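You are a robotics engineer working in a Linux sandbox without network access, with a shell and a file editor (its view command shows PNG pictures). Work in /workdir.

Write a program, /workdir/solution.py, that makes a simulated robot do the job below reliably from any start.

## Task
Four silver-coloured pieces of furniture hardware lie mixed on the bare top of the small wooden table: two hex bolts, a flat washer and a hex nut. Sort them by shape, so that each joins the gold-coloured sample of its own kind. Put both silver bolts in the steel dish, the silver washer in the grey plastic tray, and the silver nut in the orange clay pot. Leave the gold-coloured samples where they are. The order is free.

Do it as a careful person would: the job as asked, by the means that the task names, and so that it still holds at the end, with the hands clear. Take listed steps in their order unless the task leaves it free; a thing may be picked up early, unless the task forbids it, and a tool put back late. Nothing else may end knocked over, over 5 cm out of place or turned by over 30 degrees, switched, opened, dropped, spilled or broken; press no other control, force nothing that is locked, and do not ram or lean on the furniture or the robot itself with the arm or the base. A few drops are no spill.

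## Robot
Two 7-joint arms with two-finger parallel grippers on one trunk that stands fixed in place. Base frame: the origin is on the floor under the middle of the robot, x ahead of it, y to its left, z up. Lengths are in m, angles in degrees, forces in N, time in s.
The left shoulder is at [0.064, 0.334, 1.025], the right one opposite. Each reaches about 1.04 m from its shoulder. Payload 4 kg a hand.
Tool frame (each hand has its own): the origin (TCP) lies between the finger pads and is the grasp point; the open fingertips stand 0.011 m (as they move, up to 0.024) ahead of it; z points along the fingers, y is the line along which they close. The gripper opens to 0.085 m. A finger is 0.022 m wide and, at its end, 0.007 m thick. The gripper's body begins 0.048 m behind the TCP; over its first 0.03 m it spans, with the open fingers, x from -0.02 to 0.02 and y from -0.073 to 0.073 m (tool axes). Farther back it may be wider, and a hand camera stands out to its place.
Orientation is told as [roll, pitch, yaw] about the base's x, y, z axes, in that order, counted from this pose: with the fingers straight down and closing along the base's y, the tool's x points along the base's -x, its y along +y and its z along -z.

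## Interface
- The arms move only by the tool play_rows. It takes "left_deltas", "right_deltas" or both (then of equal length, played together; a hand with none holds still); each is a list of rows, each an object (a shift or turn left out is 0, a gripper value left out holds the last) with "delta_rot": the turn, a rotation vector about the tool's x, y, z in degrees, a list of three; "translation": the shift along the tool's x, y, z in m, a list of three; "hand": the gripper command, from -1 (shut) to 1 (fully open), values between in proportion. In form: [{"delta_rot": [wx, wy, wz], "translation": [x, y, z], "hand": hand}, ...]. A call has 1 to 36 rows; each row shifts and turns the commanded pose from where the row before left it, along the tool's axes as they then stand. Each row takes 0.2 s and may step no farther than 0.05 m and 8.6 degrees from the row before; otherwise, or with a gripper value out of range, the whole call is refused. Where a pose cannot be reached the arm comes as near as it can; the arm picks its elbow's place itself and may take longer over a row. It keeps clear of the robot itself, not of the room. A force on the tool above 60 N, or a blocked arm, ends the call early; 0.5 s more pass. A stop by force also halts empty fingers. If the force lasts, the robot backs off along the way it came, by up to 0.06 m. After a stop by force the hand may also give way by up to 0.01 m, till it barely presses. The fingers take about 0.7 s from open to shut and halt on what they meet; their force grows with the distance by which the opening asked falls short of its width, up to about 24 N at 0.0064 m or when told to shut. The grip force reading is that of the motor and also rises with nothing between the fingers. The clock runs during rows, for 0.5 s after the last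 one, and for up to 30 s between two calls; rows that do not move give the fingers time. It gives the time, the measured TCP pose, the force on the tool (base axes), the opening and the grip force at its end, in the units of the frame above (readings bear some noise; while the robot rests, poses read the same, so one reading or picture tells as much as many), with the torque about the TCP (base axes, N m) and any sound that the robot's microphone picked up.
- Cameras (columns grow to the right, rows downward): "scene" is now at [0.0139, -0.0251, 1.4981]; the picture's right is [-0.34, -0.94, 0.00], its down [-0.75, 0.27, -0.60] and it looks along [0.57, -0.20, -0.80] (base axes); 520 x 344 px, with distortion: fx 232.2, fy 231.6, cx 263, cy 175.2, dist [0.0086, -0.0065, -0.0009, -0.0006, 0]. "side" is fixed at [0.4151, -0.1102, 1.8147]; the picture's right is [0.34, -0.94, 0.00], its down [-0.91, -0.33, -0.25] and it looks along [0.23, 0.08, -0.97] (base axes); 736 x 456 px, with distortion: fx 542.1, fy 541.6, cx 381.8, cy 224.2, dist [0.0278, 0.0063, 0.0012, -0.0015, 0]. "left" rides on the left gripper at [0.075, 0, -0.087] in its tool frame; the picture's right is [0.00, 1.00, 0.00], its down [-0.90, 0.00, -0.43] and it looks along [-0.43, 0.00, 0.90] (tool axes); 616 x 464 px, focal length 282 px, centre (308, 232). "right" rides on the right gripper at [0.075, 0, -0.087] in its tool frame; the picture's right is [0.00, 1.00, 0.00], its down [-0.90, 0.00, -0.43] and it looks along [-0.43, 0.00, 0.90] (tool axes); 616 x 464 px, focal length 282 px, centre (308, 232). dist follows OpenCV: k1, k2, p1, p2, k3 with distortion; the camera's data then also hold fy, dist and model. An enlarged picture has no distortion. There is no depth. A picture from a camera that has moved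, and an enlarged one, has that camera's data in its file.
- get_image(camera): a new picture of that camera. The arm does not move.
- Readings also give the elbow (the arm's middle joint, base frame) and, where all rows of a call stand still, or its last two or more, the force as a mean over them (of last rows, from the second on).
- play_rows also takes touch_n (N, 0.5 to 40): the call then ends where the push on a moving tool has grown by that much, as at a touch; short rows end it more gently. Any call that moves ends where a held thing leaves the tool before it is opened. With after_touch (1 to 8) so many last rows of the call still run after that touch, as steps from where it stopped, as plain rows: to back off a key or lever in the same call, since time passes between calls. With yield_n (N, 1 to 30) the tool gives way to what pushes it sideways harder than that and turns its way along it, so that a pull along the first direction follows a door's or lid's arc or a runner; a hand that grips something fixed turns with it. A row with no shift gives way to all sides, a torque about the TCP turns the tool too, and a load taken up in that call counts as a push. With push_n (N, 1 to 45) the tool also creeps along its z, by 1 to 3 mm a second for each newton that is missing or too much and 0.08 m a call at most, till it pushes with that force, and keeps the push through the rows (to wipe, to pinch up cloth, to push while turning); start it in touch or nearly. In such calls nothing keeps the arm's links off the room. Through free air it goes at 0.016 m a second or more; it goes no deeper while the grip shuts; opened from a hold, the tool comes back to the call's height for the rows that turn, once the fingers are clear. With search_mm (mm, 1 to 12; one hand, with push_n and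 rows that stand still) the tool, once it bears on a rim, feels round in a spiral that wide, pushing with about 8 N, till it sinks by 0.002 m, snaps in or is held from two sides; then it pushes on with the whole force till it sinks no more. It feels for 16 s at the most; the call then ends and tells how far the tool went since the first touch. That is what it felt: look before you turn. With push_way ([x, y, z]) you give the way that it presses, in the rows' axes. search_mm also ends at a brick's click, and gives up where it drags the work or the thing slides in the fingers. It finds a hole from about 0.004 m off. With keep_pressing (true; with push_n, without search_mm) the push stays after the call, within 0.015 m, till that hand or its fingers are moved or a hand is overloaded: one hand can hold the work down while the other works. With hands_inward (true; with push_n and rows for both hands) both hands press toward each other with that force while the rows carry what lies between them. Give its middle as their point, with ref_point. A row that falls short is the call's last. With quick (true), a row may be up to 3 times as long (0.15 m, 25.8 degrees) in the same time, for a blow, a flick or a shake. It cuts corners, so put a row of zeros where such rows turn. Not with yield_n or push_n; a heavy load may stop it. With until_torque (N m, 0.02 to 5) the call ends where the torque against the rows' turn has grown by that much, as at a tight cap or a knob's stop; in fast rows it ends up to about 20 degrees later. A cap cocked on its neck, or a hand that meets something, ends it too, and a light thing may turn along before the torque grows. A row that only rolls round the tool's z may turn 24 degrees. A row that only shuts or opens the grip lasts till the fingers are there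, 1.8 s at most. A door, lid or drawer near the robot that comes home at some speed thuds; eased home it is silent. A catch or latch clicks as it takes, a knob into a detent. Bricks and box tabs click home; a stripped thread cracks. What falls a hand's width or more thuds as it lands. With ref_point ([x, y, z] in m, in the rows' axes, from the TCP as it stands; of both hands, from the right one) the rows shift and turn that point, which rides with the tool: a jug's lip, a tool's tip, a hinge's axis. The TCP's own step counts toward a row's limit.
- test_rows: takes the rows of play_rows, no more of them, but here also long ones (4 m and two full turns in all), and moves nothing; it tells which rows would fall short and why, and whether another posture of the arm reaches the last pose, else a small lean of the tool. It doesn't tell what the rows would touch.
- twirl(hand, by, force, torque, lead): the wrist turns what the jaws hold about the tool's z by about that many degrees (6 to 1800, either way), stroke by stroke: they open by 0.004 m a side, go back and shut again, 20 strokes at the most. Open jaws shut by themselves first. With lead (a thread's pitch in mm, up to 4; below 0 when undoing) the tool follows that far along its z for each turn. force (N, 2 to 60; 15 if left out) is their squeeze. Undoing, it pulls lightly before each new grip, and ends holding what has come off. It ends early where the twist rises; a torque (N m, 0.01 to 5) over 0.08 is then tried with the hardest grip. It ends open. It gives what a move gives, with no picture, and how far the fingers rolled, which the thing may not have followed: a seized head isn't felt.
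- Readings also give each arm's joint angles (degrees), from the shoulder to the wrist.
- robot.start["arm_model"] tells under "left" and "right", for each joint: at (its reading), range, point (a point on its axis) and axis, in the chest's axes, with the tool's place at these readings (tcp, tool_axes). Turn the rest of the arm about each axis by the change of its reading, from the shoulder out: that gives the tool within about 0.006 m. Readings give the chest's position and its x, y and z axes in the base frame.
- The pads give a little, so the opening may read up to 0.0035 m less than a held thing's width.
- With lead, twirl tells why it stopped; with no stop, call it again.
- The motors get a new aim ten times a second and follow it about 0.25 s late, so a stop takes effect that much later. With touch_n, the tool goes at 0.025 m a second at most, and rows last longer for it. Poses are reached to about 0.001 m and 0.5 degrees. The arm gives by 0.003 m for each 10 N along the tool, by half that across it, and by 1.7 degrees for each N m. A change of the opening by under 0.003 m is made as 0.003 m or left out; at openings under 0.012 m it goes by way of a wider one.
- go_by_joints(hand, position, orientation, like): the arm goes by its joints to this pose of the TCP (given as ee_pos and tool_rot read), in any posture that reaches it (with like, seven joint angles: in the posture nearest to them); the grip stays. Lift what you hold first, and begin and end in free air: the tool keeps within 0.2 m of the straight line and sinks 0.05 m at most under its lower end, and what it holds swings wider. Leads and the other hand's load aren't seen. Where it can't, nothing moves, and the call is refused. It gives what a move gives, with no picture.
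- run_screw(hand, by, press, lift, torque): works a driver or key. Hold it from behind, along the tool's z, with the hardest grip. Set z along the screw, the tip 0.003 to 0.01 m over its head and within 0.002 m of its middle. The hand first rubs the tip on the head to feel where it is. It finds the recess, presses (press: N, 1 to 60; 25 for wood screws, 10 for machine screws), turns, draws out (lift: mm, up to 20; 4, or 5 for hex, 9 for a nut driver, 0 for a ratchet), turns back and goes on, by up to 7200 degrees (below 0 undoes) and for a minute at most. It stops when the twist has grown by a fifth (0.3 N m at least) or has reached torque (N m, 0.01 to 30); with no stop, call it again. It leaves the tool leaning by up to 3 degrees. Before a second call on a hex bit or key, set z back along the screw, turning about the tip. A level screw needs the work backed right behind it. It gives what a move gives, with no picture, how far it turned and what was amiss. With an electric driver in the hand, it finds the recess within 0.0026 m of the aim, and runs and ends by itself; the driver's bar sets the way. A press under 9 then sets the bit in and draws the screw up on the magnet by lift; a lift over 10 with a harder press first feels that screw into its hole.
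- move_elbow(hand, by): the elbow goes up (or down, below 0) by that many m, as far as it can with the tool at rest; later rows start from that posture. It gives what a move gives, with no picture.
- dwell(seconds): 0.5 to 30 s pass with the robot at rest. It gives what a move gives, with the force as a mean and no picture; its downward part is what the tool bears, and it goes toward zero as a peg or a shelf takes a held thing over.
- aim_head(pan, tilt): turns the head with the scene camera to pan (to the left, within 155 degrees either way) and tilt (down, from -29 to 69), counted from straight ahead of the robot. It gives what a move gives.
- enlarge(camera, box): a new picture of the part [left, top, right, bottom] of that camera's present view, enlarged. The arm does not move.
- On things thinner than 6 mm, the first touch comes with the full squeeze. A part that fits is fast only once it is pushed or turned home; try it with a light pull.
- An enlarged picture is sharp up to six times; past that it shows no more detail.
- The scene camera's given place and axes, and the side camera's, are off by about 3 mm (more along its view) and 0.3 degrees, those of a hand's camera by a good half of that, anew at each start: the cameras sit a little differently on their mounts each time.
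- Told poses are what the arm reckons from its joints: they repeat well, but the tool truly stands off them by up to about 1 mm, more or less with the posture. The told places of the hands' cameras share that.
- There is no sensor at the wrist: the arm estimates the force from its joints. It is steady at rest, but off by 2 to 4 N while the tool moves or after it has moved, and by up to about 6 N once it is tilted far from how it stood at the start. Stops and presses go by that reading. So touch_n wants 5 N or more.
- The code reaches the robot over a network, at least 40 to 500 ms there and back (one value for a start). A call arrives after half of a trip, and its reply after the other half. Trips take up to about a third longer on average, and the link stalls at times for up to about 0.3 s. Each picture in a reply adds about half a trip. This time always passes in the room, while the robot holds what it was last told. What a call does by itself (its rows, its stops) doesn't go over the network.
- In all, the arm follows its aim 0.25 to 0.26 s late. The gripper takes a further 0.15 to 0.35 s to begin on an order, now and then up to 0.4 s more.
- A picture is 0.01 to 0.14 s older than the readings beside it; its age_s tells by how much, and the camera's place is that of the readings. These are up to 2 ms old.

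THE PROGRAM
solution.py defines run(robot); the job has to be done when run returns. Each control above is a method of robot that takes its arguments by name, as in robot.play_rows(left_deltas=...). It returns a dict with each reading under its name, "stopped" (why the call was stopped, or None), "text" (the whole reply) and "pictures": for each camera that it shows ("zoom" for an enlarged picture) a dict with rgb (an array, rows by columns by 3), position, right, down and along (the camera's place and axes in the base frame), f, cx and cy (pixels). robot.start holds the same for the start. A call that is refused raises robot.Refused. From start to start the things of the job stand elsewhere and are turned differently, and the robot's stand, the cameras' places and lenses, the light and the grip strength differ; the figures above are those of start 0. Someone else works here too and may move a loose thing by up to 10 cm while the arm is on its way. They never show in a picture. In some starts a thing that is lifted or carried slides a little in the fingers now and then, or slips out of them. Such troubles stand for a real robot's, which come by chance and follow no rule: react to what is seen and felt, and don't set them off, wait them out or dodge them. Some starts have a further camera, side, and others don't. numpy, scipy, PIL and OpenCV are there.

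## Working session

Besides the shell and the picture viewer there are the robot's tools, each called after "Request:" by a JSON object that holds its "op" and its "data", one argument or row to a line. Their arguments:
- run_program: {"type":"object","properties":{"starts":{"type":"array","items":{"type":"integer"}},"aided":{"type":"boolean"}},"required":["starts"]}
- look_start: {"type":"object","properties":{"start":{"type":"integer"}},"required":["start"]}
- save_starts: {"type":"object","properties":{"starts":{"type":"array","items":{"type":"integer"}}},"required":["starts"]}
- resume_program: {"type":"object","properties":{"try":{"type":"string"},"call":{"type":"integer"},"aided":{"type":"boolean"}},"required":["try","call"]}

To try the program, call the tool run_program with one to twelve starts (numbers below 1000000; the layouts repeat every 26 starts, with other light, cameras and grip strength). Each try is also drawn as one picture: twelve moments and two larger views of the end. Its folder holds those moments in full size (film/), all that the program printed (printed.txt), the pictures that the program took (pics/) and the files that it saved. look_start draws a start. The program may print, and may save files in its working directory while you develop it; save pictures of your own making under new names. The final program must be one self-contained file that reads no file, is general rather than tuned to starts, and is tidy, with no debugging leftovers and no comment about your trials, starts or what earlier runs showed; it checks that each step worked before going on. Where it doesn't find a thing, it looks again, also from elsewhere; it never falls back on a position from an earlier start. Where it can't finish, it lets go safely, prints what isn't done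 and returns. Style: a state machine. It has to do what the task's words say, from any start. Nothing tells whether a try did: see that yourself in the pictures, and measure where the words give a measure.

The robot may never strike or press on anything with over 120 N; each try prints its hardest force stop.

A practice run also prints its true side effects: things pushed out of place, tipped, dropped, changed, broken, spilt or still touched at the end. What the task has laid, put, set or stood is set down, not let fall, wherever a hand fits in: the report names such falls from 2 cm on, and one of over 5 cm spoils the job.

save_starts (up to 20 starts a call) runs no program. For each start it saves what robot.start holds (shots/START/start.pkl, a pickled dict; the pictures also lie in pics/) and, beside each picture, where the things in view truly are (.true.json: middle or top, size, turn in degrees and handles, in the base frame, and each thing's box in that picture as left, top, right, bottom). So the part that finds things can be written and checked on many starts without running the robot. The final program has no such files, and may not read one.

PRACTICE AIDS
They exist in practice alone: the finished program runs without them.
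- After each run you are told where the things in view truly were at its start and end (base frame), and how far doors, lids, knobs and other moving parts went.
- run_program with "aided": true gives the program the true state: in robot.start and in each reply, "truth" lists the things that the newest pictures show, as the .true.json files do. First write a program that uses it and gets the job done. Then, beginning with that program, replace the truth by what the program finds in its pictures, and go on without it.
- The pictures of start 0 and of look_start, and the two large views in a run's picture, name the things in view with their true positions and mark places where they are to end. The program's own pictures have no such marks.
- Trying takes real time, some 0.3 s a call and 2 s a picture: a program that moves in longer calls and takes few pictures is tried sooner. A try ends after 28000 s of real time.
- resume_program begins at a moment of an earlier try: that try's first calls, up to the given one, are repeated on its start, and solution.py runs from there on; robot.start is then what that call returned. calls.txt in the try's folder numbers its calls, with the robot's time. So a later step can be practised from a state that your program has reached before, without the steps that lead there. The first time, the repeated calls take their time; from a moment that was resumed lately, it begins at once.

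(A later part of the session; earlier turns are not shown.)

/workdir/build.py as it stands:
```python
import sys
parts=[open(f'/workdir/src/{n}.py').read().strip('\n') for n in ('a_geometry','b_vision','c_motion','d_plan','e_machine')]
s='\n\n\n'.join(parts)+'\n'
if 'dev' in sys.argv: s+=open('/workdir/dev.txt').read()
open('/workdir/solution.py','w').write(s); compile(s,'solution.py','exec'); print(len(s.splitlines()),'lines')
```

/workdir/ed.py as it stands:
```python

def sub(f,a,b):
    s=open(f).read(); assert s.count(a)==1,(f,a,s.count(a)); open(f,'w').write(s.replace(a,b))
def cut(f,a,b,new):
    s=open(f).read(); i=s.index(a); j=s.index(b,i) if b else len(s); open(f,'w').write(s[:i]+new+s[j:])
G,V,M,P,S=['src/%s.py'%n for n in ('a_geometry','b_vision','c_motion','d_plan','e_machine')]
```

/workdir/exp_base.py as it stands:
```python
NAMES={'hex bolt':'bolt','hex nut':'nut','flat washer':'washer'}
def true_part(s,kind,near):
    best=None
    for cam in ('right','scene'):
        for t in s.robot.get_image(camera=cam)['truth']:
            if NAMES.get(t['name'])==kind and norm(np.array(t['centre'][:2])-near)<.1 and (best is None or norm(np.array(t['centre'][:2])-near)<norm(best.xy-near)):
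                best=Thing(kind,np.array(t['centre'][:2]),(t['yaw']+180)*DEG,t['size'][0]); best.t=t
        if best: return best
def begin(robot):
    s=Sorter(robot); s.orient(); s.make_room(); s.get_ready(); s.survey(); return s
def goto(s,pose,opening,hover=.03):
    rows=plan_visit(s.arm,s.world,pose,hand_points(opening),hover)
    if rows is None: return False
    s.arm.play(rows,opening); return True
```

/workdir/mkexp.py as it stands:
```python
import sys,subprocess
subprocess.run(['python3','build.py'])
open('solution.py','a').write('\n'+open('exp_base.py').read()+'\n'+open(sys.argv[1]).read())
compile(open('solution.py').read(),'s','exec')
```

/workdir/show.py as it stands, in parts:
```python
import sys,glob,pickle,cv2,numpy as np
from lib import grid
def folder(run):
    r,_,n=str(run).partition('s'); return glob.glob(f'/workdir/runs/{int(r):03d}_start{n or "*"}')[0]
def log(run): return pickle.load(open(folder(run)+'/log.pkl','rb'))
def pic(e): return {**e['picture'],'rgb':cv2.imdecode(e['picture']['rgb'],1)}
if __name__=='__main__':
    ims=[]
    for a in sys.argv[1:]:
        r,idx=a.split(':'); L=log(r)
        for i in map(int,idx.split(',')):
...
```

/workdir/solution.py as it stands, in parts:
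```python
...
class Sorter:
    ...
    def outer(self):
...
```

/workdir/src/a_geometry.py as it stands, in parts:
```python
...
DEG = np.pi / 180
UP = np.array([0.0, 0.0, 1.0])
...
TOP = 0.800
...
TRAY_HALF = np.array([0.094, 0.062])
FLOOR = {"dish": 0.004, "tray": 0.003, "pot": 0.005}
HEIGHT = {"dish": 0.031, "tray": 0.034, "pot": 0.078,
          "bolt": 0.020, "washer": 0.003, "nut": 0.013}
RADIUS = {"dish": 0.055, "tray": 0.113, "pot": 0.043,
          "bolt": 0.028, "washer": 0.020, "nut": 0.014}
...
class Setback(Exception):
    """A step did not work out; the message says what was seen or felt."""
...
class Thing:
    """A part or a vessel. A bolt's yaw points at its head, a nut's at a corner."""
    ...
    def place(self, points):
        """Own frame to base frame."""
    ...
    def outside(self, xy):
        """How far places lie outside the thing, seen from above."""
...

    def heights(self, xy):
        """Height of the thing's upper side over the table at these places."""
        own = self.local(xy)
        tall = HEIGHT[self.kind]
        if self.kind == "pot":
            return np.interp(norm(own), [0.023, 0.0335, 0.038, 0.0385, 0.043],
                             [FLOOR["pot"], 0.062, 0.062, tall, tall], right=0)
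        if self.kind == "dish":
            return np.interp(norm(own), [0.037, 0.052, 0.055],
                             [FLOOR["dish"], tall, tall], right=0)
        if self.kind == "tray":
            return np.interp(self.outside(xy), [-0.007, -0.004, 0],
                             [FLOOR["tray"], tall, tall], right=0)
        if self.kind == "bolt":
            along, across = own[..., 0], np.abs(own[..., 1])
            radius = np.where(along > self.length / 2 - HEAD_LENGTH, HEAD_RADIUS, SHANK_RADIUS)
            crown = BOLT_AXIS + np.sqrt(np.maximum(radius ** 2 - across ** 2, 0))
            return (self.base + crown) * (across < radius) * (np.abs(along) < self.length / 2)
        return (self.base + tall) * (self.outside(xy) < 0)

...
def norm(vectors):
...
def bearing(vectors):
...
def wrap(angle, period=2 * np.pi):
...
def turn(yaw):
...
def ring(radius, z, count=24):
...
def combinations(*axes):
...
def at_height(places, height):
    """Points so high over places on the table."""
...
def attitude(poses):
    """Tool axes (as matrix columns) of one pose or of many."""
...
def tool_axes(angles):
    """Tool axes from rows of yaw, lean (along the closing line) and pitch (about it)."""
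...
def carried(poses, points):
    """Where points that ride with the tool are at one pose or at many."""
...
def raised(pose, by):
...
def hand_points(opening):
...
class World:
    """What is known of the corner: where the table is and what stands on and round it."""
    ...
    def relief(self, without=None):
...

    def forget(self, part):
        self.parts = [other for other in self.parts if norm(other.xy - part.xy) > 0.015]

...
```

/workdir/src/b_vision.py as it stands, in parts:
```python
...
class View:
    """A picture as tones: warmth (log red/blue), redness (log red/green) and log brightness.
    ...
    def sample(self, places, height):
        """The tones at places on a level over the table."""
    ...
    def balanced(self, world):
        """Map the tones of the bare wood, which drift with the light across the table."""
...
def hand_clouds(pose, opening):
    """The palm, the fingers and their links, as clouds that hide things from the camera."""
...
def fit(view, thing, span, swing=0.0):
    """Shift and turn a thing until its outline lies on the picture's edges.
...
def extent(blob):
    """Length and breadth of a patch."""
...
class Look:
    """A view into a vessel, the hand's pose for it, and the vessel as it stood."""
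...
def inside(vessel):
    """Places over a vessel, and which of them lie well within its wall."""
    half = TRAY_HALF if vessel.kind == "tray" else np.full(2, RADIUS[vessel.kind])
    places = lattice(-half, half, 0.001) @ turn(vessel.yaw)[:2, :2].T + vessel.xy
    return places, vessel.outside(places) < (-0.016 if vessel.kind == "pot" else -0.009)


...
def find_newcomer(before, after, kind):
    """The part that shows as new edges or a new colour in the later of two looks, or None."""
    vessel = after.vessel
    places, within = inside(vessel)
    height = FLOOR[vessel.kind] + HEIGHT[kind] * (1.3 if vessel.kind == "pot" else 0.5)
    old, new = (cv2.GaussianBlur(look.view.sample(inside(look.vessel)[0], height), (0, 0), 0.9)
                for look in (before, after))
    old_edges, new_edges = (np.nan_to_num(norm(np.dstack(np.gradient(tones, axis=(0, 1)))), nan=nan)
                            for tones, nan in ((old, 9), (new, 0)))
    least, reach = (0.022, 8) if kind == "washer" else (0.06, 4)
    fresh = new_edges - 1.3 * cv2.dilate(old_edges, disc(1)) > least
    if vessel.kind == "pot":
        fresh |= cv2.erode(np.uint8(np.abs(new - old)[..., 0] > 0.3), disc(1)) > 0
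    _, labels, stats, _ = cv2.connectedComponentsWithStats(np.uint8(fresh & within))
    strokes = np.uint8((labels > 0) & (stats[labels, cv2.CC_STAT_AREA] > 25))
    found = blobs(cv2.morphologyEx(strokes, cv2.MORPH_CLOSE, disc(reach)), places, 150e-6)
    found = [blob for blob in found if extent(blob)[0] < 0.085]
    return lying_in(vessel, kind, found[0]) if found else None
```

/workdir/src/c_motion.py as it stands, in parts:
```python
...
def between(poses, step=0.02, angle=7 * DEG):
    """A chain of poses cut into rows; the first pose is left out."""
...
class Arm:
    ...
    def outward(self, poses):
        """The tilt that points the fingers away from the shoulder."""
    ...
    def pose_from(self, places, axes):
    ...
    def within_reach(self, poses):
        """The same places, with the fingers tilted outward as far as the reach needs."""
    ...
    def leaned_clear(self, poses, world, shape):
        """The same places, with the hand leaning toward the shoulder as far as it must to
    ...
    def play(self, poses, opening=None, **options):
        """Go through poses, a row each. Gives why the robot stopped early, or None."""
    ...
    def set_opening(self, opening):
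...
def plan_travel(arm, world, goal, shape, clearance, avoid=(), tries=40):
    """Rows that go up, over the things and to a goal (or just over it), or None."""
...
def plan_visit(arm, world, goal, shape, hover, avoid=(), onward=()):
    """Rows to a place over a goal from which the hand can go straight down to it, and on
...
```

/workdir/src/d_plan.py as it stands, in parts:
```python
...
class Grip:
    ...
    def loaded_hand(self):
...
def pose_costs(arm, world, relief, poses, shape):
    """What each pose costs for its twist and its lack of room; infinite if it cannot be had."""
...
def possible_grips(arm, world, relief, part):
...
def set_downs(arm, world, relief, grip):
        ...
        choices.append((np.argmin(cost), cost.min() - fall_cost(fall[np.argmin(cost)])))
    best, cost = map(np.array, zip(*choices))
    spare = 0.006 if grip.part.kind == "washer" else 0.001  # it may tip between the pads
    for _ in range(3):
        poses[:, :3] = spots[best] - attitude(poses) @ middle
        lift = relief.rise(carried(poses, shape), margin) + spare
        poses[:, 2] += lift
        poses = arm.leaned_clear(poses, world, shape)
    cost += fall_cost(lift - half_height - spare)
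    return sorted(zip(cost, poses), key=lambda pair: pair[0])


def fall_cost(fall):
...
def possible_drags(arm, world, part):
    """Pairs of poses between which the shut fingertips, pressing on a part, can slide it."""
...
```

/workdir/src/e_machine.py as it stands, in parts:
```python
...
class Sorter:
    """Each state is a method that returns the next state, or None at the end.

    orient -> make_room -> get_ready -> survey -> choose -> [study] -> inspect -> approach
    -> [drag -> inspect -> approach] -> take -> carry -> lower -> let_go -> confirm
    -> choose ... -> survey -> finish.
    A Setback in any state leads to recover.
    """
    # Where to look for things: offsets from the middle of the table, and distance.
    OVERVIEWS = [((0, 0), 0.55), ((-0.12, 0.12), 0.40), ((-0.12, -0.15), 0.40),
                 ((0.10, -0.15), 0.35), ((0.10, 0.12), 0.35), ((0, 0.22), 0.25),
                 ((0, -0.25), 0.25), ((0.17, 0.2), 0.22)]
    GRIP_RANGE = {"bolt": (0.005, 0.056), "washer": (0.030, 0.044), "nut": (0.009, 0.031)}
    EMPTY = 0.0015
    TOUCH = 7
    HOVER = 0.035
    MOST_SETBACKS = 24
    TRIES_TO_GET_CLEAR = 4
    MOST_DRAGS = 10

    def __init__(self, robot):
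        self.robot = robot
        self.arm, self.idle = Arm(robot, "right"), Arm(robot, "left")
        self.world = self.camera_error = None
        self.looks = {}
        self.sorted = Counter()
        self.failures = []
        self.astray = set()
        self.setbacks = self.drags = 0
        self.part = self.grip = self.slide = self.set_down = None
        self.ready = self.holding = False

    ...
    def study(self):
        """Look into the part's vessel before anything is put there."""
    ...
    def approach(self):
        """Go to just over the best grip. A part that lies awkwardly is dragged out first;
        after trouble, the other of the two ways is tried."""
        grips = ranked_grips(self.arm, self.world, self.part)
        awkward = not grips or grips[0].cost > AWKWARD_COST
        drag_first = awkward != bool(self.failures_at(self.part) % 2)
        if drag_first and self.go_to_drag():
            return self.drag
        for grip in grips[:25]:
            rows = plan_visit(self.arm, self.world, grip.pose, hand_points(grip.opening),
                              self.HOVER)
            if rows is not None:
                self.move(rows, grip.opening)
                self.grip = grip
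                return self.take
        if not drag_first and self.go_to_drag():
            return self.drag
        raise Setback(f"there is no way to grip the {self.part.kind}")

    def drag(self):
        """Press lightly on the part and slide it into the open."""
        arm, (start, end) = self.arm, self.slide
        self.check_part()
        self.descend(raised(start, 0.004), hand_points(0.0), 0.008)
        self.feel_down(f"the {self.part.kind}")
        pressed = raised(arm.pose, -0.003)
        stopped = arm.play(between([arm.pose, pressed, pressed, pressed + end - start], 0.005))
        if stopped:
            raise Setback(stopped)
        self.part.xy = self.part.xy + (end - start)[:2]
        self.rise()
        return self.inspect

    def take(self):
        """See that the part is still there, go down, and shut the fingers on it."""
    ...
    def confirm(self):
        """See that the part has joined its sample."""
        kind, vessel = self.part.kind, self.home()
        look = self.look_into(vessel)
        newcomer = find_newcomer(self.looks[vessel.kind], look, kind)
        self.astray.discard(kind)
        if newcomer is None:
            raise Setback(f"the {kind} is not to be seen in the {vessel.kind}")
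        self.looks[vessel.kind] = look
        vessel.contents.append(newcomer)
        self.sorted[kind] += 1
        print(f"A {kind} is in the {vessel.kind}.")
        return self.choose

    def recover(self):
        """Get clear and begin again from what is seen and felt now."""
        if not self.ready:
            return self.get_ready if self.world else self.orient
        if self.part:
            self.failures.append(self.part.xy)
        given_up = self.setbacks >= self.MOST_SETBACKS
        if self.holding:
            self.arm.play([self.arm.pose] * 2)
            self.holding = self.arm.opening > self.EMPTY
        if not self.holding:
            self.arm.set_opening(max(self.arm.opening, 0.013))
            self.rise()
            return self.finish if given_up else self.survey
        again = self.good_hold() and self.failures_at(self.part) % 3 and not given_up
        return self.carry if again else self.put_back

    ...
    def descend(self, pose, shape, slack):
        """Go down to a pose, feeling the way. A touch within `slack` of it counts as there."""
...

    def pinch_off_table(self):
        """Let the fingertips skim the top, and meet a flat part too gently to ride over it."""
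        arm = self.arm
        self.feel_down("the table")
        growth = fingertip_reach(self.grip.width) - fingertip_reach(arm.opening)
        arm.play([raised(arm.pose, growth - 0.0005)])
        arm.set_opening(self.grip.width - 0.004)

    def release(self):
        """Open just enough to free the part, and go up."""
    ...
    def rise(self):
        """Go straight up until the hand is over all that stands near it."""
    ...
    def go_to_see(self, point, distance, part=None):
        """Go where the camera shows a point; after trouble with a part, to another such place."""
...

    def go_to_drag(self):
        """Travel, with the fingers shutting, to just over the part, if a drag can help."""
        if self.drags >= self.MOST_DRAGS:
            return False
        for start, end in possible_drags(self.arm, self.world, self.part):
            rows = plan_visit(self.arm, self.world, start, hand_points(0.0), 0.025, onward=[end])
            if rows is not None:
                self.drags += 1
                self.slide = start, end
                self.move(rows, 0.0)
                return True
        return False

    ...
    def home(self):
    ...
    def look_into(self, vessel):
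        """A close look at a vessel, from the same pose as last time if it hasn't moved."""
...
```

View /workdir/v/a.png

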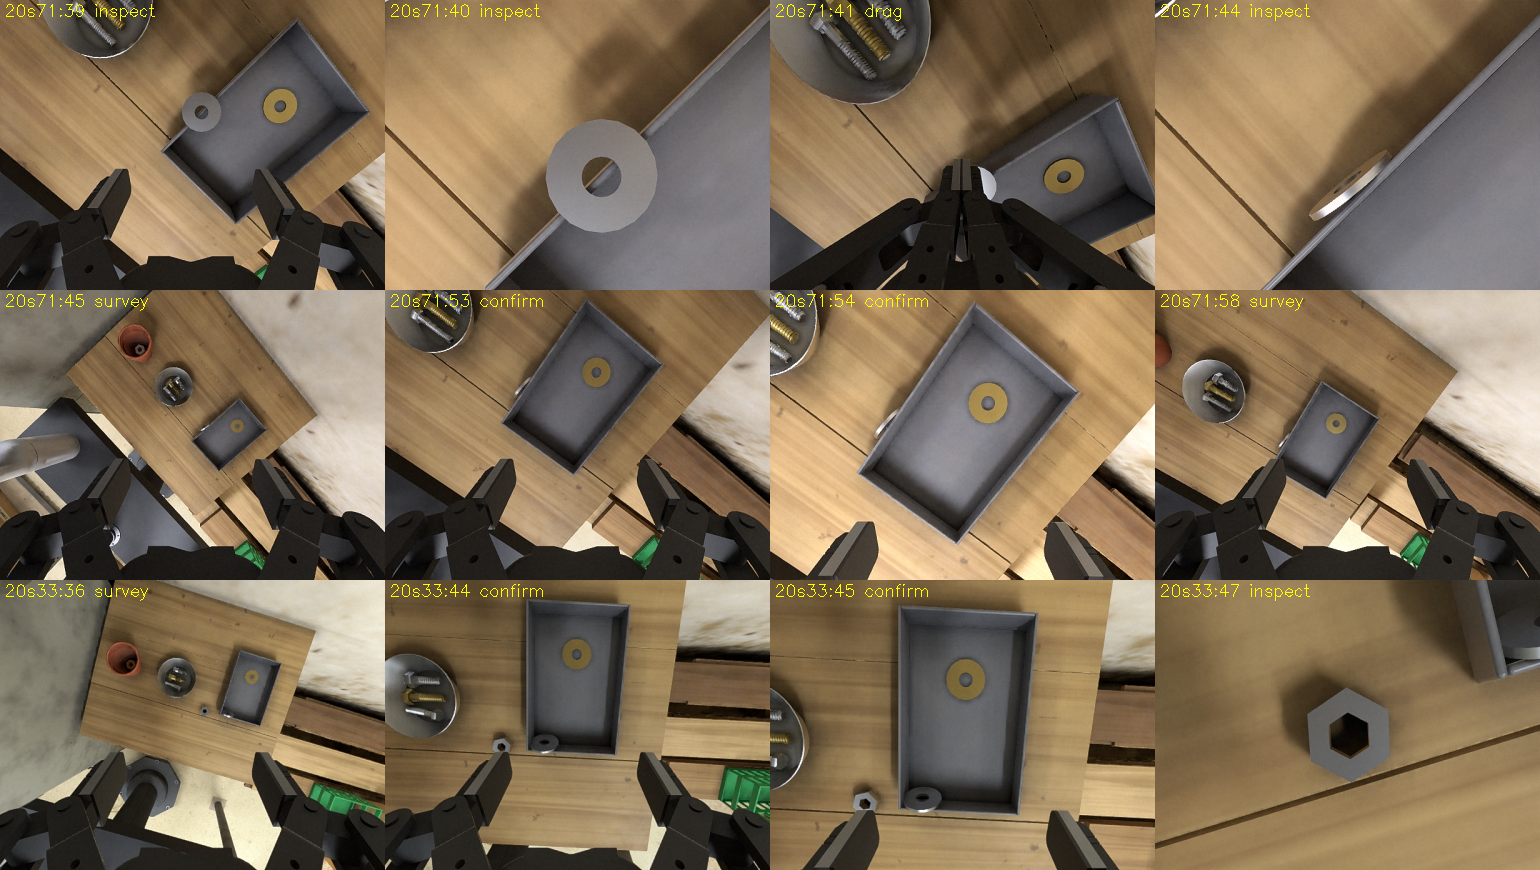

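```bash
cd /workdir && cat > e34.py <<'E'
from ed import *
# geometry: outward normal of a thing's outline
sub(G,'''    def heights(self, xy):''','''    def outward(self, xy):
        """The level direction straight out of the thing at a place."""
        ways = ring(1, 0, 72)[:, :2] @ turn(self.yaw)[:2, :2].T
        return ways[np.argmax(self.outside(xy + 0.001 * ways))]

    def heights(self, xy):''')
sub(P,'''    cost += fall_cost(lift - half_height - spare)
''','''    cost += fall_cost(lift - half_height - spare) + 0.1 * np.abs(poses[:, 5] - grip.pose[5])
''')
open(P,'a').write('''

def possible_sweeps(arm, world, vessel, place):
    """Pairs of poses between which the shut fingertips skim a vessel's wall, toward the side
    of it on which something leans. From the second they can go down beside the wall."""
    depth, shape = vessel.outside(place) + WALL / 2, hand_points(0.0)
    wall = place - depth * vessel.outward(place)
    away = np.copysign(1, depth) * vessel.outward(place)
    grid = combinations(np.arange(4) * np.pi / 2, np.arange(0.016, 0.031, 0.002))
    axes = tool_axes(np.outer(bearing(away) + grid[:, 0], [1, 0, 0]))
    lows = arm.pose_from(at_height(wall + np.outer(grid[:, 1], away), 0.012), axes)
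    lows = arm.leaned_clear(lows, world, shape)
    costs = 500 * grid[:, 1] + pose_costs(arm, world, world.relief(), lows, shape)
    for i in np.argsort(costs)[:np.isfinite(costs).sum()]:
        lowest = carried(lows[i], shape)[:, 2].min()
        end = raised(lows[i], TOP + HEIGHT[vessel.kind] + 0.0015 - lowest)
        start = np.append(wall - 0.038 * away, end[2:])
        yield arm.within_reach(start), end
''')
sub(G,'''FLOOR = {''','''WALL = 0.004
FLOOR = {''')
sub(S,'''    def recover(self):''','''    def lay_flat(self):
        """Tip over a washer that stands against the tray's wall, or press it down."""
        arm, shape = self.arm, hand_points(0.0)
        self.world.forget(self.part, 0.03)
        if not self.go_to_slide(possible_sweeps(arm, self.world, self.home(), self.part.xy)):
            raise Setback("there is no way to lay the washer flat")
        start, end = self.slide
        step = np.pad(0.01 * (end - start)[:2] / norm((end - start)[:2]), (0, 4))
        self.descend(start, shape, 0.0)
        self.slide_through([end])
        for _ in range(3):
            down = between([arm.pose, raised(arm.pose, TOP - arm.pose[2])], 0.004)
            arm.play(down, touch_n=self.TOUCH)
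            if carried(arm.pose, shape)[:, 2].min() < TOP + 0.009:
                break
            self.slide_through([raised(arm.pose, -0.002), raised(arm.pose, -0.002) + step])
        self.rise()
        return self.survey if self.home().outside(end[:2]) > 0 else self.confirm

    def recover(self):''')
sub(S,'''        stopped = arm.play(between([arm.pose, pressed, pressed, pressed + end - start], 0.005))
        if stopped:
            raise Setback(stopped)
''','''        self.slide_through([pressed, pressed, pressed + end - start])
''')
sub(S,'''    def pinch_off_table(self):''','''    def slide_through(self, poses):
        """Go slowly, in touch with something."""
        stopped = self.arm.play(between([self.arm.pose, *poses], 0.005))
        if stopped:
            raise Setback(stopped)

    def pinch_off_table(self):''')
cut(S,'''    def go_to_drag(self):''','''            rows = plan_visit(self.arm, self.world, start''','''    def go_to_slide(self, slides):
        """Travel, with the fingers shutting, to just over the start of one of these slides."""
        if self.slides >= self.MOST_SLIDES:
            return False
        for start, end in slides:
''')
s=open(S).read()
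s=s.replace('self.go_to_drag()','self.go_to_slide(drags)').replace('self.drags','self.slides').replace('MOST_DRAGS = 10','MOST_SLIDES = 14')
open(S,'w').write(s)
sub(S,'''        awkward = not grips''','''        drags = possible_drags(self.arm, self.world, self.part)
        awkward = not grips''')
sub(G,'''    def forget(self, part):
        self.parts = [other for other in self.parts if norm(other.xy - part.xy) > 0.015]''','''    def forget(self, part, within=0.015):
        self.parts = [other for other in self.parts if norm(other.xy - part.xy) > within]''')
E
python3 e34.py && cat > exp5.py <<'E'
import pickle
def silver(s,tray):
    gold=tray.contents[0].xy
    for cam in ('right','scene'):
        ws=[t for t in s.robot.get_image(camera=cam)['truth'] if t['name']=='flat washer' and norm(np.array(t['centre'])-[*gold,.804])>.007]
        if ws: return np.array(ws[0]['centre'])
def run(robot):
    s=begin(robot); arm=s.arm; W=s.world; LOG=[]
    rng=np.random.default_rng(int(abs(robot.start['right_ee_pos'][0])*1e5))
    pics=[]; vo=s.view_of
    def vo2(p):
        pics.append(dict(picture={**p,'position':p['position']+attitude(arm.measured)@s.camera_error,'rgb':cv2.imencode('.png',p['rgb'])[1]},hidden=hand_clouds(arm.measured,arm.opening))); return vo(p)
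    s.view_of=vo2
    tray=W.vessels['tray']
    def log(state,c,look): LOG.append(dict(state=state,c=c,tray=(look.vessel.xy,look.vessel.yaw),**pics[-1])); pickle.dump(LOG,open('log.pkl','wb'))
    s.part=[p for p in W.parts if p.kind=='washer'][0]; s.study(); log('before',None,s.looks['tray'])
    txt=lambda c:'lost' if c is None else '(%.0f,z%.0f)'%(tray.outside(c[:2])*1e3,(c[2]-TOP)*1e3)
    c=np.append(s.part.xy,.801)
    for k in range(7):
      try:
        if tray.outside(c[:2])>0:
            s.part=Thing('washer',c[:2]); st=s.inspect
            while st!=s.carry:
                if st==s.study: s.looks.update(dish=None,pot=None); st=s.inspect
                st=st()
        else:
            s.part=Thing('washer',c[:2],base=.003); s.check_part=lambda:None
            g=possible_grips(arm,W,W.relief(),s.part)
            g=[x for x in g[:10] if plan_visit(arm,W,x.pose,hand_points(x.opening),.035) is not None][:1]
            if not g: print('no grip in tray'); break
            s.grip=g[0]; goto(s,g[0].pose,g[0].opening,.035); s.take()
        off=rng.uniform(-.014,.010)
        own=np.array([-.094-off,rng.uniform(-.045,.045),0]) if rng.random()<.5 else np.array([rng.uniform(-.08,0),.062+off,0])
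        p=arm.pose.copy(); p[:3]=tray.place(own)+.043*UP+np.append(arm.pose[:2]-s.part.xy,0); p=arm.within_reach(p)
        rows=plan_travel(arm,W,p,s.grip.loaded_hand(),.01)
        r=arm.play(rows); s.release(); W.parts=[q for q in W.parts if q.kind!='washer']
        look=s.look_into(tray); c=silver(s,tray); log('drop',c,look)
        out='%s%s off %.0f -> %s'%('slip ' if r else '',(own[:2]*1e3).round(),off*1e3,txt(c))
        for _ in range(3):
            if c is None or c[2]<.8065: break
            s.part=Thing('washer',c[:2]); s.slides=0; old=tray.xy.copy()
            try: s.lay_flat()
            except Setback as e: out+=' !'+str(e)[:60]; s.rise()
            look=s.look_into(tray); c=silver(s,tray); log('laid',c,look); out+=' => %s tray %.0f'%(txt(c),norm(tray.xy-old)*1e3)
        print(out)
        if c is None or c[2]>.8065: break
      except Setback as e:
        print('setback',e); s.holding=False; arm.set_opening(.05); s.rise(); s.look_into(tray); c=silver(s,tray)
        if c is None: break
E
python3 mkexp.py exp5.py
```

```text
1725 lines
```

Request:
{"op": "run_program", "data": {
  "starts": [21,26,22,64],
  "aided": true
}}

```text
start 21: the program ran to its end; ended at 48 s after 25 calls; force stops 0; side effects: flat washer was let fall 3 cm into its place; picture: runs/021_start21/film.png
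truly, at the start (base frame, m): hex bolt middle [0.356, 0.246, 0.81], turned 143.0 degrees; steel parts dish middle [0.53, 0.187, 0.816], turned -90.0 degrees; hex bolt middle [0.29, 0.25, 0.808], turned -37.0 degrees; flat washer middle [0.285, -0.002, 0.801], turned 23.0 degrees; mini paint tray middle [0.56, -0.023, 0.817], turned -90.0 degrees; hex nut middle [0.381, -0.07, 0.806], turned -118.0 degrees; clay pot middle [0.53, 0.327, 0.839], turned -90.0 degrees; gas alarm test key middle [0.712, 0.17, 1.23], slid to -0.0 (shut 0.0, open 0.004); flat washer middle [0.6, -0.023, 0.804], turned -90.0 degrees; hex nut middle [0.53, 0.327, 0.811], turned -90.0 degrees; hex bolt middle [0.53, 0.187, 0.814], turned -90.0 degrees
truly, at the end (base frame, m): 
truly, parts that move: gas alarm test key slides from 0 (shut) to 4 (open) mm: -0 at the start, -0 to -0 on the way, -0 at the end
[-101.   16.] off 7 -> lost

start 26: the program ran to its end; ended at 81 s after 40 calls; force stops 0; side effects: none; picture: runs/021_start26/film.png
truly, at the start (base frame, m): hex bolt middle [0.61, -0.102, 0.81], turned -129.0 degrees; steel parts dish middle [0.747, -0.03, 0.816], turned -90.0 degrees; hex bolt middle [0.605, -0.347, 0.808], turned 51.0 degrees; flat washer middle [0.562, -0.003, 0.801], turned 48.0 degrees; mini paint tray middle [0.777, -0.24, 0.817], turned -90.0 degrees; hex nut middle [0.634, -0.235, 0.806], turned 110.0 degrees; clay pot middle [0.747, 0.11, 0.839], turned -90.0 degrees; furnace service switch middle [0.262, 0.315, 0.865], turned to 25.0 degrees (shut -25.0, open 25.0); hex nut middle [0.747, 0.11, 0.811], turned -90.0 degrees; hex bolt middle [0.747, -0.03, 0.814], turned -90.0 degrees
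truly, at the end (base frame, m): 
truly, parts that move: furnace service switch turns from -25 (shut) to 25 (open) degrees: 25 at the start, 25 to 25 on the way, 25 at the end; gas alarm test key slides from 0 (shut) to 4 (open) mm: -0 at the start, -0 to -0 on the way, -0 at the end
[-64.  64.] off 2 -> (8,z19) => lost tray 1

start 22: the program ran to its end; ended at 118 s after 60 calls; force stops 0; side effects: washer on the floor; washer was dropped, not set down; picture: runs/021_start22/film.png
truly, at the start (base frame, m): hex bolt middle [0.562, -0.007, 0.81], turned -169.0 degrees; steel parts dish middle [0.78, -0.096, 0.816], turned -90.0 degrees; hex bolt middle [0.576, -0.346, 0.808], turned -29.0 degrees; flat washer middle [0.565, 0.128, 0.801], turned 160.0 degrees; mini paint tray middle [0.81, -0.306, 0.817], turned -90.0 degrees; hex nut middle [0.611, -0.111, 0.806], turned -41.0 degrees; clay pot middle [0.78, 0.044, 0.839], turned -90.0 degrees; furnace service switch middle [0.262, 0.315, 0.865], turned to 25.0 degrees (shut -25.0, open 25.0)
truly, at the end (base frame, m): hex bolt middle [0.562, -0.007, 0.81], turned -169.0 degrees; steel parts dish middle [0.78, -0.096, 0.816], turned -90.0 degrees; hex bolt middle [0.576, -0.346, 0.808], turned -29.0 degrees; flat washer middle [0.963, -1.013, 0.001], turned -41.0 degrees; mini paint tray middle [0.81, -0.306, 0.817], turned -90.0 degrees; hex nut middle [0.611, -0.111, 0.806], turned -41.0 degrees; clay pot middle [0.78, 0.044, 0.839], turned -90.0 degrees; flat washer middle [0.85, -0.306, 0.804], turned -90.0 degrees; hex bolt middle [0.78, -0.096, 0.814], turned -90.0 degrees; hex nut middle [0.78, 0.044, 0.811], turned -90.0 degrees; gas alarm test key middle [0.962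, -0.08, 1.23], slid to -0.0 (shut 0.0, open 0.004)
truly, parts that move: furnace service switch turns from -25 (shut) to 25 (open) degrees: 25 at the start, 25 to 25 on the way, 25 at the end; gas alarm test key slides from 0 (shut) to 4 (open) mm: -0 at the start, -0 to -0 on the way, -0 at the end; furnace mode dial turns from 0 (shut) to 120 (open) degrees: 0 at the start, 0 to 0 on the way, 0 at the end
[-13.  59.] off -3 -> (643,z-799)
setback there is no way to look at the washer
setback there is no way to look at the washer
setback there is no way to look at the washer
setback there is no way to look at the washer
setback there is no way to look at the washer
setback there is no way to look at the washer

start 64: the program ran to its end; ended at 123 s after 63 calls; force stops 0; side effects: none; picture: runs/021_start64/film.png
truly, at the start (base frame, m): hex bolt middle [0.401, 0.367, 0.81], turned 178.0 degrees; steel parts dish middle [0.611, 0.27, 0.816], turned -90.0 degrees; hex bolt middle [0.35, 0.147, 0.808], turned 118.0 degrees; flat washer middle [0.369, 0.229, 0.801], turned -24.0 degrees; mini paint tray middle [0.641, 0.06, 0.817], turned -90.0 degrees; hex nut middle [0.468, 0.293, 0.806], turned 2.0 degrees; clay pot middle [0.611, 0.41, 0.839], turned -90.0 degrees
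truly, at the end (base frame, m): 
truly, parts that move: gas alarm test key slides from 0 (shut) to 4 (open) mm: -0 at the start, -0 to -0 on the way, -0 at the end
[-65.  67.] off 5 -> (46,z1)
[-92.  44.] off -2 -> (7,z18) => (8,z18) tray 3 => lost tray 14
```

```bash
cd /workdir && rm -f v/a.png && python3 show.py 21s64:1,2,3,4 21s26:1,2 21s21:1 21s22:1
```

```text
(no output)
```

View /workdir/v/a.png

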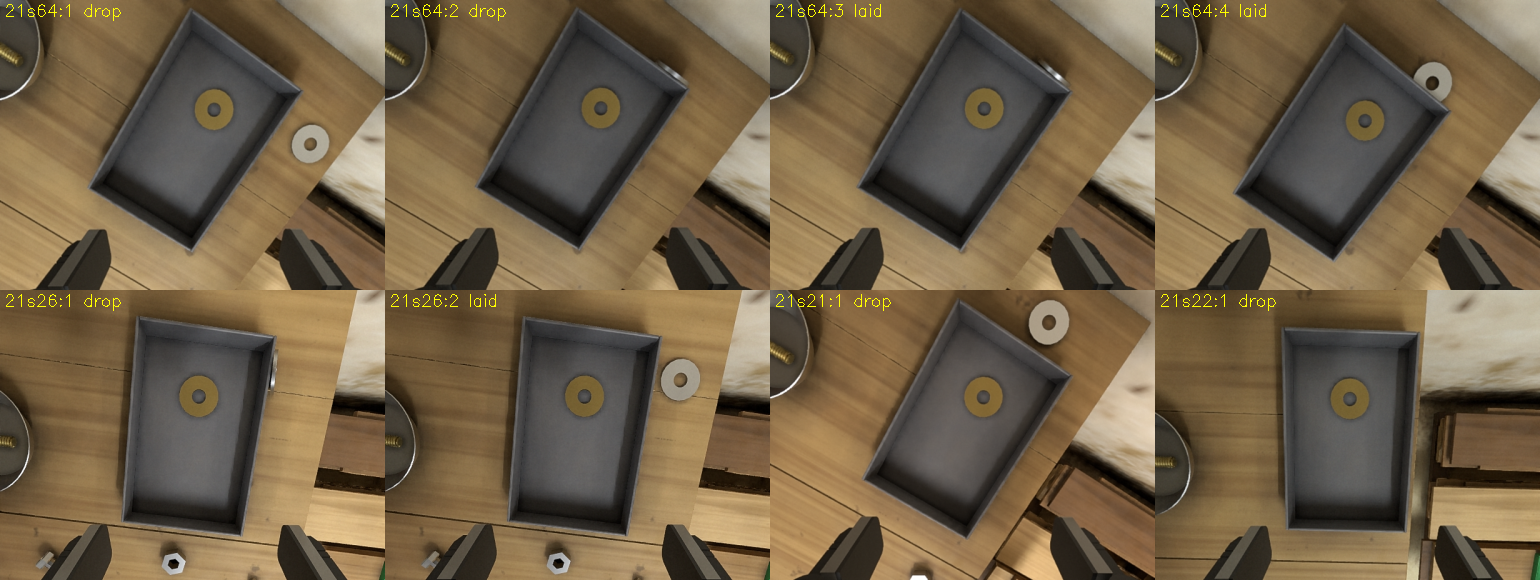

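```bash
cd /workdir && python3 - <<'E'
from ed import *
f='exp5.py'
sub(f,"    for cam in ('right','scene'):\n","    s.go_to_see(at_height(s.world.table,0),.55)\n    for cam in ('right','scene'):\n")
sub(f,"p[:3]=tray.place(own)+","p[:3]=replace(tray,yaw=wrap(tray.yaw,np.pi)).place(own)+")
sub(f,"try: s.lay_flat()","try: out+=pinch(s,tray,c[:2]) if PINCH else (s.lay_flat() and ' sweep')")
sub(f,"        for _ in range(3):\n","        PINCH=rng.random()<.6\n        for _ in range(3):\n")
sub(f,"if c is None or c[2]>.8065: break","if c is None or abs(c[2]-.8)>.0065: break")
sub(f,"def run(robot):",'''def pinch(s,vessel,place):
    arm,world=s.arm,s.world
    depth=vessel.outside(place)+WALL/2; wall=place-depth*vessel.outward(place); away=np.copysign(1,depth)*vessel.outward(place)
    for opening in (.07,.056,.048):
        shape=hand_points(opening)
        grid=combinations(np.arange(2)*np.pi,np.arange(.014,.024,.001))
        axes=tool_axes(np.outer(bearing(away)+grid[:,0],[1,0,0]))
        lows=arm.leaned_clear(arm.pose_from(at_height(wall+np.outer(grid[:,1],away),.010),axes),world,shape)
        costs=2000*grid[:,1]+pose_costs(arm,world,world.relief(),lows,shape)
        for i in np.argsort(costs)[:np.isfinite(costs).sum()]:
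            if goto(s,lows[i],opening,.035):
                s.descend(lows[i],shape,.005); arm.set_opening(.034); w=arm.opening
                s.slide_through([arm.pose+np.pad(away*(.04 if depth>0 else .03),(0,4))]); arm.set_opening(opening); s.rise()
                return ' pinch d%.0f w%.0f'%(grid[i,1]*1e3,w*1e3)
    return ' nopinch'+(s.lay_flat() and ' sweep')
def run(robot):''')
E
python3 mkexp.py exp5.py
```

```text
1725 lines
```

Request:
{"op": "run_program", "data": {
  "starts": [21,26,22,64],
  "aided": true
}}

```text
start 21: the program ran to its end; ended at 270 s after 136 calls; force stops 0; side effects: none; picture: runs/022_start21/film.png
truly, at the start (base frame, m): hex bolt middle [0.356, 0.246, 0.81], turned 143.0 degrees; steel parts dish middle [0.53, 0.187, 0.816], turned -90.0 degrees; hex bolt middle [0.29, 0.25, 0.808], turned -37.0 degrees; flat washer middle [0.285, -0.002, 0.801], turned 23.0 degrees; mini paint tray middle [0.56, -0.023, 0.817], turned -90.0 degrees; hex nut middle [0.381, -0.07, 0.806], turned -118.0 degrees; clay pot middle [0.53, 0.327, 0.839], turned -90.0 degrees; gas alarm test key middle [0.712, 0.17, 1.23], slid to -0.0 (shut 0.0, open 0.004); flat washer middle [0.6, -0.023, 0.804], turned -90.0 degrees; hex nut middle [0.53, 0.327, 0.811], turned -90.0 degrees; hex bolt middle [0.53, 0.187, 0.814], turned -90.0 degrees
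truly, at the end (base frame, m): hex bolt middle [0.356, 0.246, 0.81], turned 143.0 degrees; steel parts dish middle [0.53, 0.187, 0.816], turned -90.0 degrees; hex bolt middle [0.29, 0.25, 0.808], turned -37.0 degrees; flat washer middle [0.587, 0.004, 0.804], turned 4.0 degrees; mini paint tray middle [0.561, -0.024, 0.817], turned -90.0 degrees; hex nut middle [0.381, -0.07, 0.806], turned -118.0 degrees; clay pot middle [0.53, 0.327, 0.839], turned -90.0 degrees; gas alarm test key middle [0.712, 0.17, 1.23], slid to -0.0 (shut 0.0, open 0.004)
truly, parts that move: gas alarm test key slides from 0 (shut) to 4 (open) mm: -0 at the start, -0 to -0 on the way, -0 at the end
setback the washer is not where it was
[-101.   16.] off 7 -> (41,z1)
[-81.  -6.] off -13 -> (-51,z4)
[-44.  63.] off 1 -> (9,z19) pinch d16 w38 => (33,z1) tray 0
[-85. -31.] off -9 -> (-32,z4)
[-3. 60.] off -2 -> (-8,z22) sweep => (-33,z4) tray 0
setback the washer is not properly between the fingers

start 26: the program ran to its end; ended at 66 s after 32 calls; force stops 0; side effects: flat washer was let fall 3 cm into its place; picture: runs/022_start26/film.png
truly, at the start (base frame, m): hex bolt middle [0.61, -0.102, 0.81], turned -129.0 degrees; steel parts dish middle [0.747, -0.03, 0.816], turned -90.0 degrees; hex bolt middle [0.605, -0.347, 0.808], turned 51.0 degrees; flat washer middle [0.562, -0.003, 0.801], turned 48.0 degrees; mini paint tray middle [0.777, -0.24, 0.817], turned -90.0 degrees; hex nut middle [0.634, -0.235, 0.806], turned 110.0 degrees; clay pot middle [0.747, 0.11, 0.839], turned -90.0 degrees; furnace service switch middle [0.262, 0.315, 0.865], turned to 25.0 degrees (shut -25.0, open 25.0); hex nut middle [0.747, 0.11, 0.811], turned -90.0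 degrees; hex bolt middle [0.747, -0.03, 0.814], turned -90.0 degrees
truly, at the end (base frame, m): 
truly, parts that move: furnace service switch turns from -25 (shut) to 25 (open) degrees: 25 at the start, 25 to 25 on the way, 25 at the end; gas alarm test key slides from 0 (shut) to 4 (open) mm: -0 at the start, -0 to -0 on the way, -0 at the end
[-64.  64.] off 2 -> lost

start 22: the program ran to its end; ended at 205 s after 80 calls; force stops 0; side effects: flat washer was let fall 2 cm into its place; picture: runs/022_start22/film.png
truly, at the start (base frame, m): hex bolt middle [0.562, -0.007, 0.81], turned -169.0 degrees; steel parts dish middle [0.78, -0.096, 0.816], turned -90.0 degrees; hex bolt middle [0.576, -0.346, 0.808], turned -29.0 degrees; flat washer middle [0.565, 0.128, 0.801], turned 160.0 degrees; mini paint tray middle [0.81, -0.306, 0.817], turned -90.0 degrees; hex nut middle [0.611, -0.111, 0.806], turned -41.0 degrees; clay pot middle [0.78, 0.044, 0.839], turned -90.0 degrees; furnace service switch middle [0.262, 0.315, 0.865], turned to 25.0 degrees (shut -25.0, open 25.0)
truly, at the end (base frame, m): hex bolt middle [0.562, -0.007, 0.81], turned -169.0 degrees; steel parts dish middle [0.78, -0.096, 0.816], turned -90.0 degrees; hex bolt middle [0.576, -0.346, 0.808], turned -29.0 degrees; flat washer middle [0.759, -0.251, 0.822], turned -168.0 degrees; mini paint tray middle [0.834, -0.301, 0.817], turned -85.0 degrees; hex nut middle [0.611, -0.111, 0.806], turned -41.0 degrees; clay pot middle [0.78, 0.044, 0.839], turned -90.0 degrees; gas alarm test key middle [0.962, -0.08, 1.23], slid to -0.0 (shut 0.0, open 0.004); hex bolt middle [0.78, -0.096, 0.814], turned -90.0 degrees
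truly, parts that move: furnace service switch turns from -25 (shut) to 25 (open) degrees: 25 at the start, 25 to 25 on the way, 25 at the end; gas alarm test key slides from 0 (shut) to 4 (open) mm: -0 at the start, -0 to -0 on the way, -0 at the end; furnace mode dial turns from 0 (shut) to 120 (open) degrees: 0 at the start, 0 to 0 on the way, 0 at the end
[-13.  59.] off -3 -> (-54,z4)
[-62.  52.] off -10 -> (-5,z22) pinch d17 w34 => (-5,z22) tray 9 pinch d17 w34 => (-4,z22) tray 7 pinch d17 w34 => (-4,z22) tray 9

start 64: the program ran to its end; ended at 246 s after 130 calls; force stops 0; side effects: flat washer was let fall 4 cm into its place; picture: runs/022_start64/film.png
truly, at the start (base frame, m): hex bolt middle [0.401, 0.367, 0.81], turned 178.0 degrees; steel parts dish middle [0.611, 0.27, 0.816], turned -90.0 degrees; hex bolt middle [0.35, 0.147, 0.808], turned 118.0 degrees; flat washer middle [0.369, 0.229, 0.801], turned -24.0 degrees; mini paint tray middle [0.641, 0.06, 0.817], turned -90.0 degrees; hex nut middle [0.468, 0.293, 0.806], turned 2.0 degrees; clay pot middle [0.611, 0.41, 0.839], turned -90.0 degrees
truly, at the end (base frame, m): hex bolt middle [0.401, 0.367, 0.81], turned 178.0 degrees; steel parts dish middle [0.611, 0.27, 0.816], turned -90.0 degrees; hex bolt middle [0.35, 0.147, 0.808], turned 118.0 degrees; flat washer middle [0.592, 0.036, 0.804], turned 166.0 degrees; mini paint tray middle [0.645, 0.06, 0.817], turned -90.0 degrees; hex nut middle [0.468, 0.293, 0.806], turned 2.0 degrees; clay pot middle [0.611, 0.41, 0.839], turned -90.0 degrees
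truly, parts that move: gas alarm test key slides from 0 (shut) to 4 (open) mm: -0 at the start, -0 to -0 on the way, -0 at the end
setback the washer is not properly between the fingers
[-65.  67.] off 5 -> (31,z1)
[-30.  49.] off -13 -> (-31,z4)
[-95.  16.] off 1 -> (41,z1)
[-89.   4.] off -5 -> (-41,z4)
[-36.  66.] off 4 -> (35,z1)
[-86. -37.] off -8 -> (-38,z4)
```

```bash
cd /workdir && cat > e35.py <<'E'
from ed import *
cut(S,'''    def lay_flat(self):''','''    def recover(self):''','''    def lay_flat(self):
        """Tip over a washer that stands against the tray's wall, or press it down."""
        arm, vessel, shape = self.arm, self.home(), hand_points(0.0)
        self.sweeps += 1
        self.astray.add("washer")
        self.world.forget(self.part, 0.03)
        if not self.go_to_slide(possible_sweeps(arm, self.world, vessel, self.part.xy)):
            raise Setback("there is no way to lay the washer flat")
        start, end = self.slide
        self.descend(start, shape, 0.0)
        self.slide_through([end])
        self.descend(raised(end, 0.002 - HEIGHT[vessel.kind]), shape, np.inf)
        self.rise()
        self.part.xy = end[:2] + 0.3 * (end - start)[:2]
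        return self.inspect if vessel.outside(self.part.xy) > 0 else self.confirm

''')
sub(S,'''            raise Setback(f"the {kind} is not to be seen in the {vessel.kind}")
''','''            raise Setback(f"the {kind} is not to be seen in the {vessel.kind}")
        depth = -vessel.outside(newcomer.xy)
        if kind == "washer" and depth < 0.024 and self.sweeps < self.MOST_SWEEPS:
            self.part = Thing(kind, newcomer.xy)
            return self.lay_flat
        if depth < WALL:
            raise Setback(f"the {kind} is caught at the wall of the {vessel.kind}")
''')
sub(S,'''        if self.slides >= self.MOST_SLIDES:
            return False
''','')
sub(S,'''                self.slides += 1
''','')
sub(S,'MOST_SLIDES = 14','MOST_DRAGS = 10\n    MOST_SWEEPS = 4')
sub(S,'self.setbacks = self.slides = 0','self.setbacks = self.drags = self.sweeps = 0')
sub(S,'''        drags = possible_drags(self.arm, self.world, self.part)
''','''        may_drag = self.drags < self.MOST_DRAGS
        drags = possible_drags(self.arm, self.world, self.part) if may_drag else ()
''')
sub(S,'''        arm, (start, end) = self.arm, self.slide
''','''        arm, (start, end) = self.arm, self.slide
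        self.drags += 1
''')
sub(S,'''let_go -> confirm
    -> choose ...''','''let_go -> confirm
    -> [lay_flat -> inspect or confirm] -> choose ...''')
sub(V,'''    """Places over a vessel, and which of them lie well within its wall."""
    half = TRAY_HALF if vessel.kind == "tray" else np.full(2, RADIUS[vessel.kind])
''','''    """Places over a vessel, and which of them lie well within its wall."""
    half = TRAY_HALF + 0.015 if vessel.kind == "tray" else np.full(2, RADIUS[vessel.kind])
''')
sub(V,'''    """The part that shows as new edges or a new colour in the later of two looks, or None."""
''','''    """The part that shows as new edges or a new colour in the later of two looks, or None.
    A washer can stand on its edge, so it is also looked for on and against the wall."""
''')
sub(V,'''    old, new = (cv2.GaussianBlur''','''    least, reach = 0.06, 4
    if kind == "washer":
        within, height, least, reach = True, HEIGHT[vessel.kind], 0.022, 8
    old, new = (cv2.GaussianBlur''')
sub(V,'''    least, reach = (0.022, 8) if kind == "washer" else (0.06, 4)
''','')
E
python3 e35.py && cat > tw.py <<'E'
import sys,glob,os
from show import log,pic
from lib import grid
exec(open('src/a_geometry.py').read()); exec(open('src/b_vision.py').read())
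def mk(e):
    v=View(pic(e),e['hidden'])
    if 'tray' in e: return Look(None,v,Thing('tray',*e['tray']))
    w=World(e['table']); w.vessels={d['kind']:Thing(**d) for d in e['vessels']}; v.balanced(w)
    return Look(None,v,fit(v,w.vessels['tray'],.012,4*DEG))
B=[]; _b=blobs
def blobs(m,p,a,u=None):
    r=_b(m,p,a,u); B[:]=[m,_b(m,p,40e-6)]; return r
ims=[]
def case(name,a,b,c=None):
    n=find_newcomer(a,b,'washer'); t=b.vessel
    print(name,'true %s'%(None if c is None else (round(t.outside(c[:2])*1e3),round((c[2]-.8)*1e3))),'found',n and round(t.outside(n.xy)*1e3), '' if c is None or not n else 'err %.0f'%(norm(n.xy-c[:2])*1e3),[(len(x),round(t.outside(x.mean(0))*1e3),round(extent(x)[0]*1e3)) for x in B[1][:4]])
    im=np.uint8(np.clip(np.exp(np.nan_to_num(b.view.sample(inside(t)[0],.034)[...,2])),0,255)); im=cv2.merge([im,im,np.maximum(im,B[0]*200)]); cv2.putText(im,name,(2,12),0,.4,(0,255,255)); ims.append(im)
if 'exp' in sys.argv:
  for r in ('21s64','21s26','21s21','21s22','22s21','22s26','22s22','22s64'):
    L=log(r); a=mk(L[0])
    for i,e in enumerate(L[1:],1): case(f'{r}:{i}',a,mk(e),e['c'])
else:
  for d in sorted(glob.glob('runs/01[357]_*')+glob.glob('runs/020_*')+glob.glob('runs/02[3-9]_*')):
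    r=os.path.basename(d).lstrip('0').replace('_start','s')
    if not os.path.exists(d+'/trace.txt'): continue
    L=log(r); ks=[i for i,e in enumerate(L) if e['state'] in('study','confirm') and e['part']['kind']=='washer' and i and L[i-1]['state']==e['state'] and norm(L[i-1]['pose']-e['pose'])<1e-9]
    for k in ks[1:]: case(f'{r}:{k}',mk(L[ks[0]]),mk(L[k]))
cv2.imwrite('v/a.png',grid(ims,10))
E
rm -f v/a.png; OMP_NUM_THREADS=1 python3 tw.py | sed 's/true None//'; echo; OMP_NUM_THREADS=1 python3 tw.py exp
```

```text
13s13:41  found -59  [(1325, -59, 42)]
13s14:18  found -59  [(1318, -59, 42)]
13s19:41  found -59  [(8787, -54, 202), (1469, 7, 109), (1447, -59, 44)]
13s20:31  found -61  [(1293, -61, 42)]
13s24:39  found -62  [(1349, -62, 44)]
13s3:41  found -60  [(1272, -60, 41)]
15s10:27  found -59  [(1316, -59, 41)]
15s11:33  found -60  [(1300, -60, 41)]
15s12:26  found -62  [(1308, -62, 41)]
15s2:20  found -60  [(1364, -60, 43)]
15s5:21  found -62  [(1437, -62, 45)]
15s6:18  found -61  [(1340, -61, 42)]
15s8:34  found -58  [(1289, -58, 40)]
17s15:41  found -61  [(1305, -61, 41)]
17s17:9  found -58  [(1308, -58, 41)]
17s18:34  found -62  [(1316, -62, 42)]
17s21:9  found -60  [(1262, -60, 41), (177, -27, 36), (158, -20, 80)]
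17s22:36  found -60  [(1299, -60, 42)]
17s29:37  found -62  [(1273, -62, 41)]
17s39:37  found -60  [(1325, -60, 41)]
17s9:23  found -61  [(1291, -61, 41)]
20s23:19  found -59  [(1362, -59, 42)]
20s25:31  found -60  [(1318, -60, 41)]
20s26:36  found -62  [(1314, -62, 42)]
20s27:18  found -60  [(1292, -60, 41)]
20s28:18  found -61  [(1343, -61, 43)]
20s33:45  found -20  [(786, -20, 47)]
20s37:32  found -62  [(1308, -62, 42)]
20s42:20  found -61  [(1280, -61, 42), (327, 12, 57)]
20s45:27  found -61  [(1299, -61, 41)]
20s55:37  found -60  [(1337, -60, 42)]
20s64:22  found -62  [(1344, -62, 42)]
20s71:54  found 9  [(512, 9, 59)]
Traceback (most recent call last):
  File "/workdir/tw.py", line 21, in <module>
    for i,e in enumerate(L[1:],1): case(f'{r}:{i}',a,mk(e),e['c'])
                                   ~~~~^^^^^^^^^^^^^^^^^^^^^^^^^^^
  File "/workdir/tw.py", line 16, in case
    print(name,'true %s'%(None if c is None else (round(t.outside(c[:2])*1e3),round((c[2]-.8)*1e3))),'found',n and round(t.outside(n.xy)*1e3), '' if c is None or not n else 'err %.0f'%(norm(n.xy-c[:2])*1e3),[(len(x),round(t.outside(x.mean(0))*1e3),round(extent(x)[0]*1e3)) for x in B[1][:4]])
               ~~~~~~~~~^^~~~~~~~~~~~~~~~~~~~~~~~~~~~~~~~~~~~~~~~~~~~~~~~~~~~~~~~~~~~~~~~~~~~~~~~~~~
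TypeError: not all arguments converted during string formatting
```

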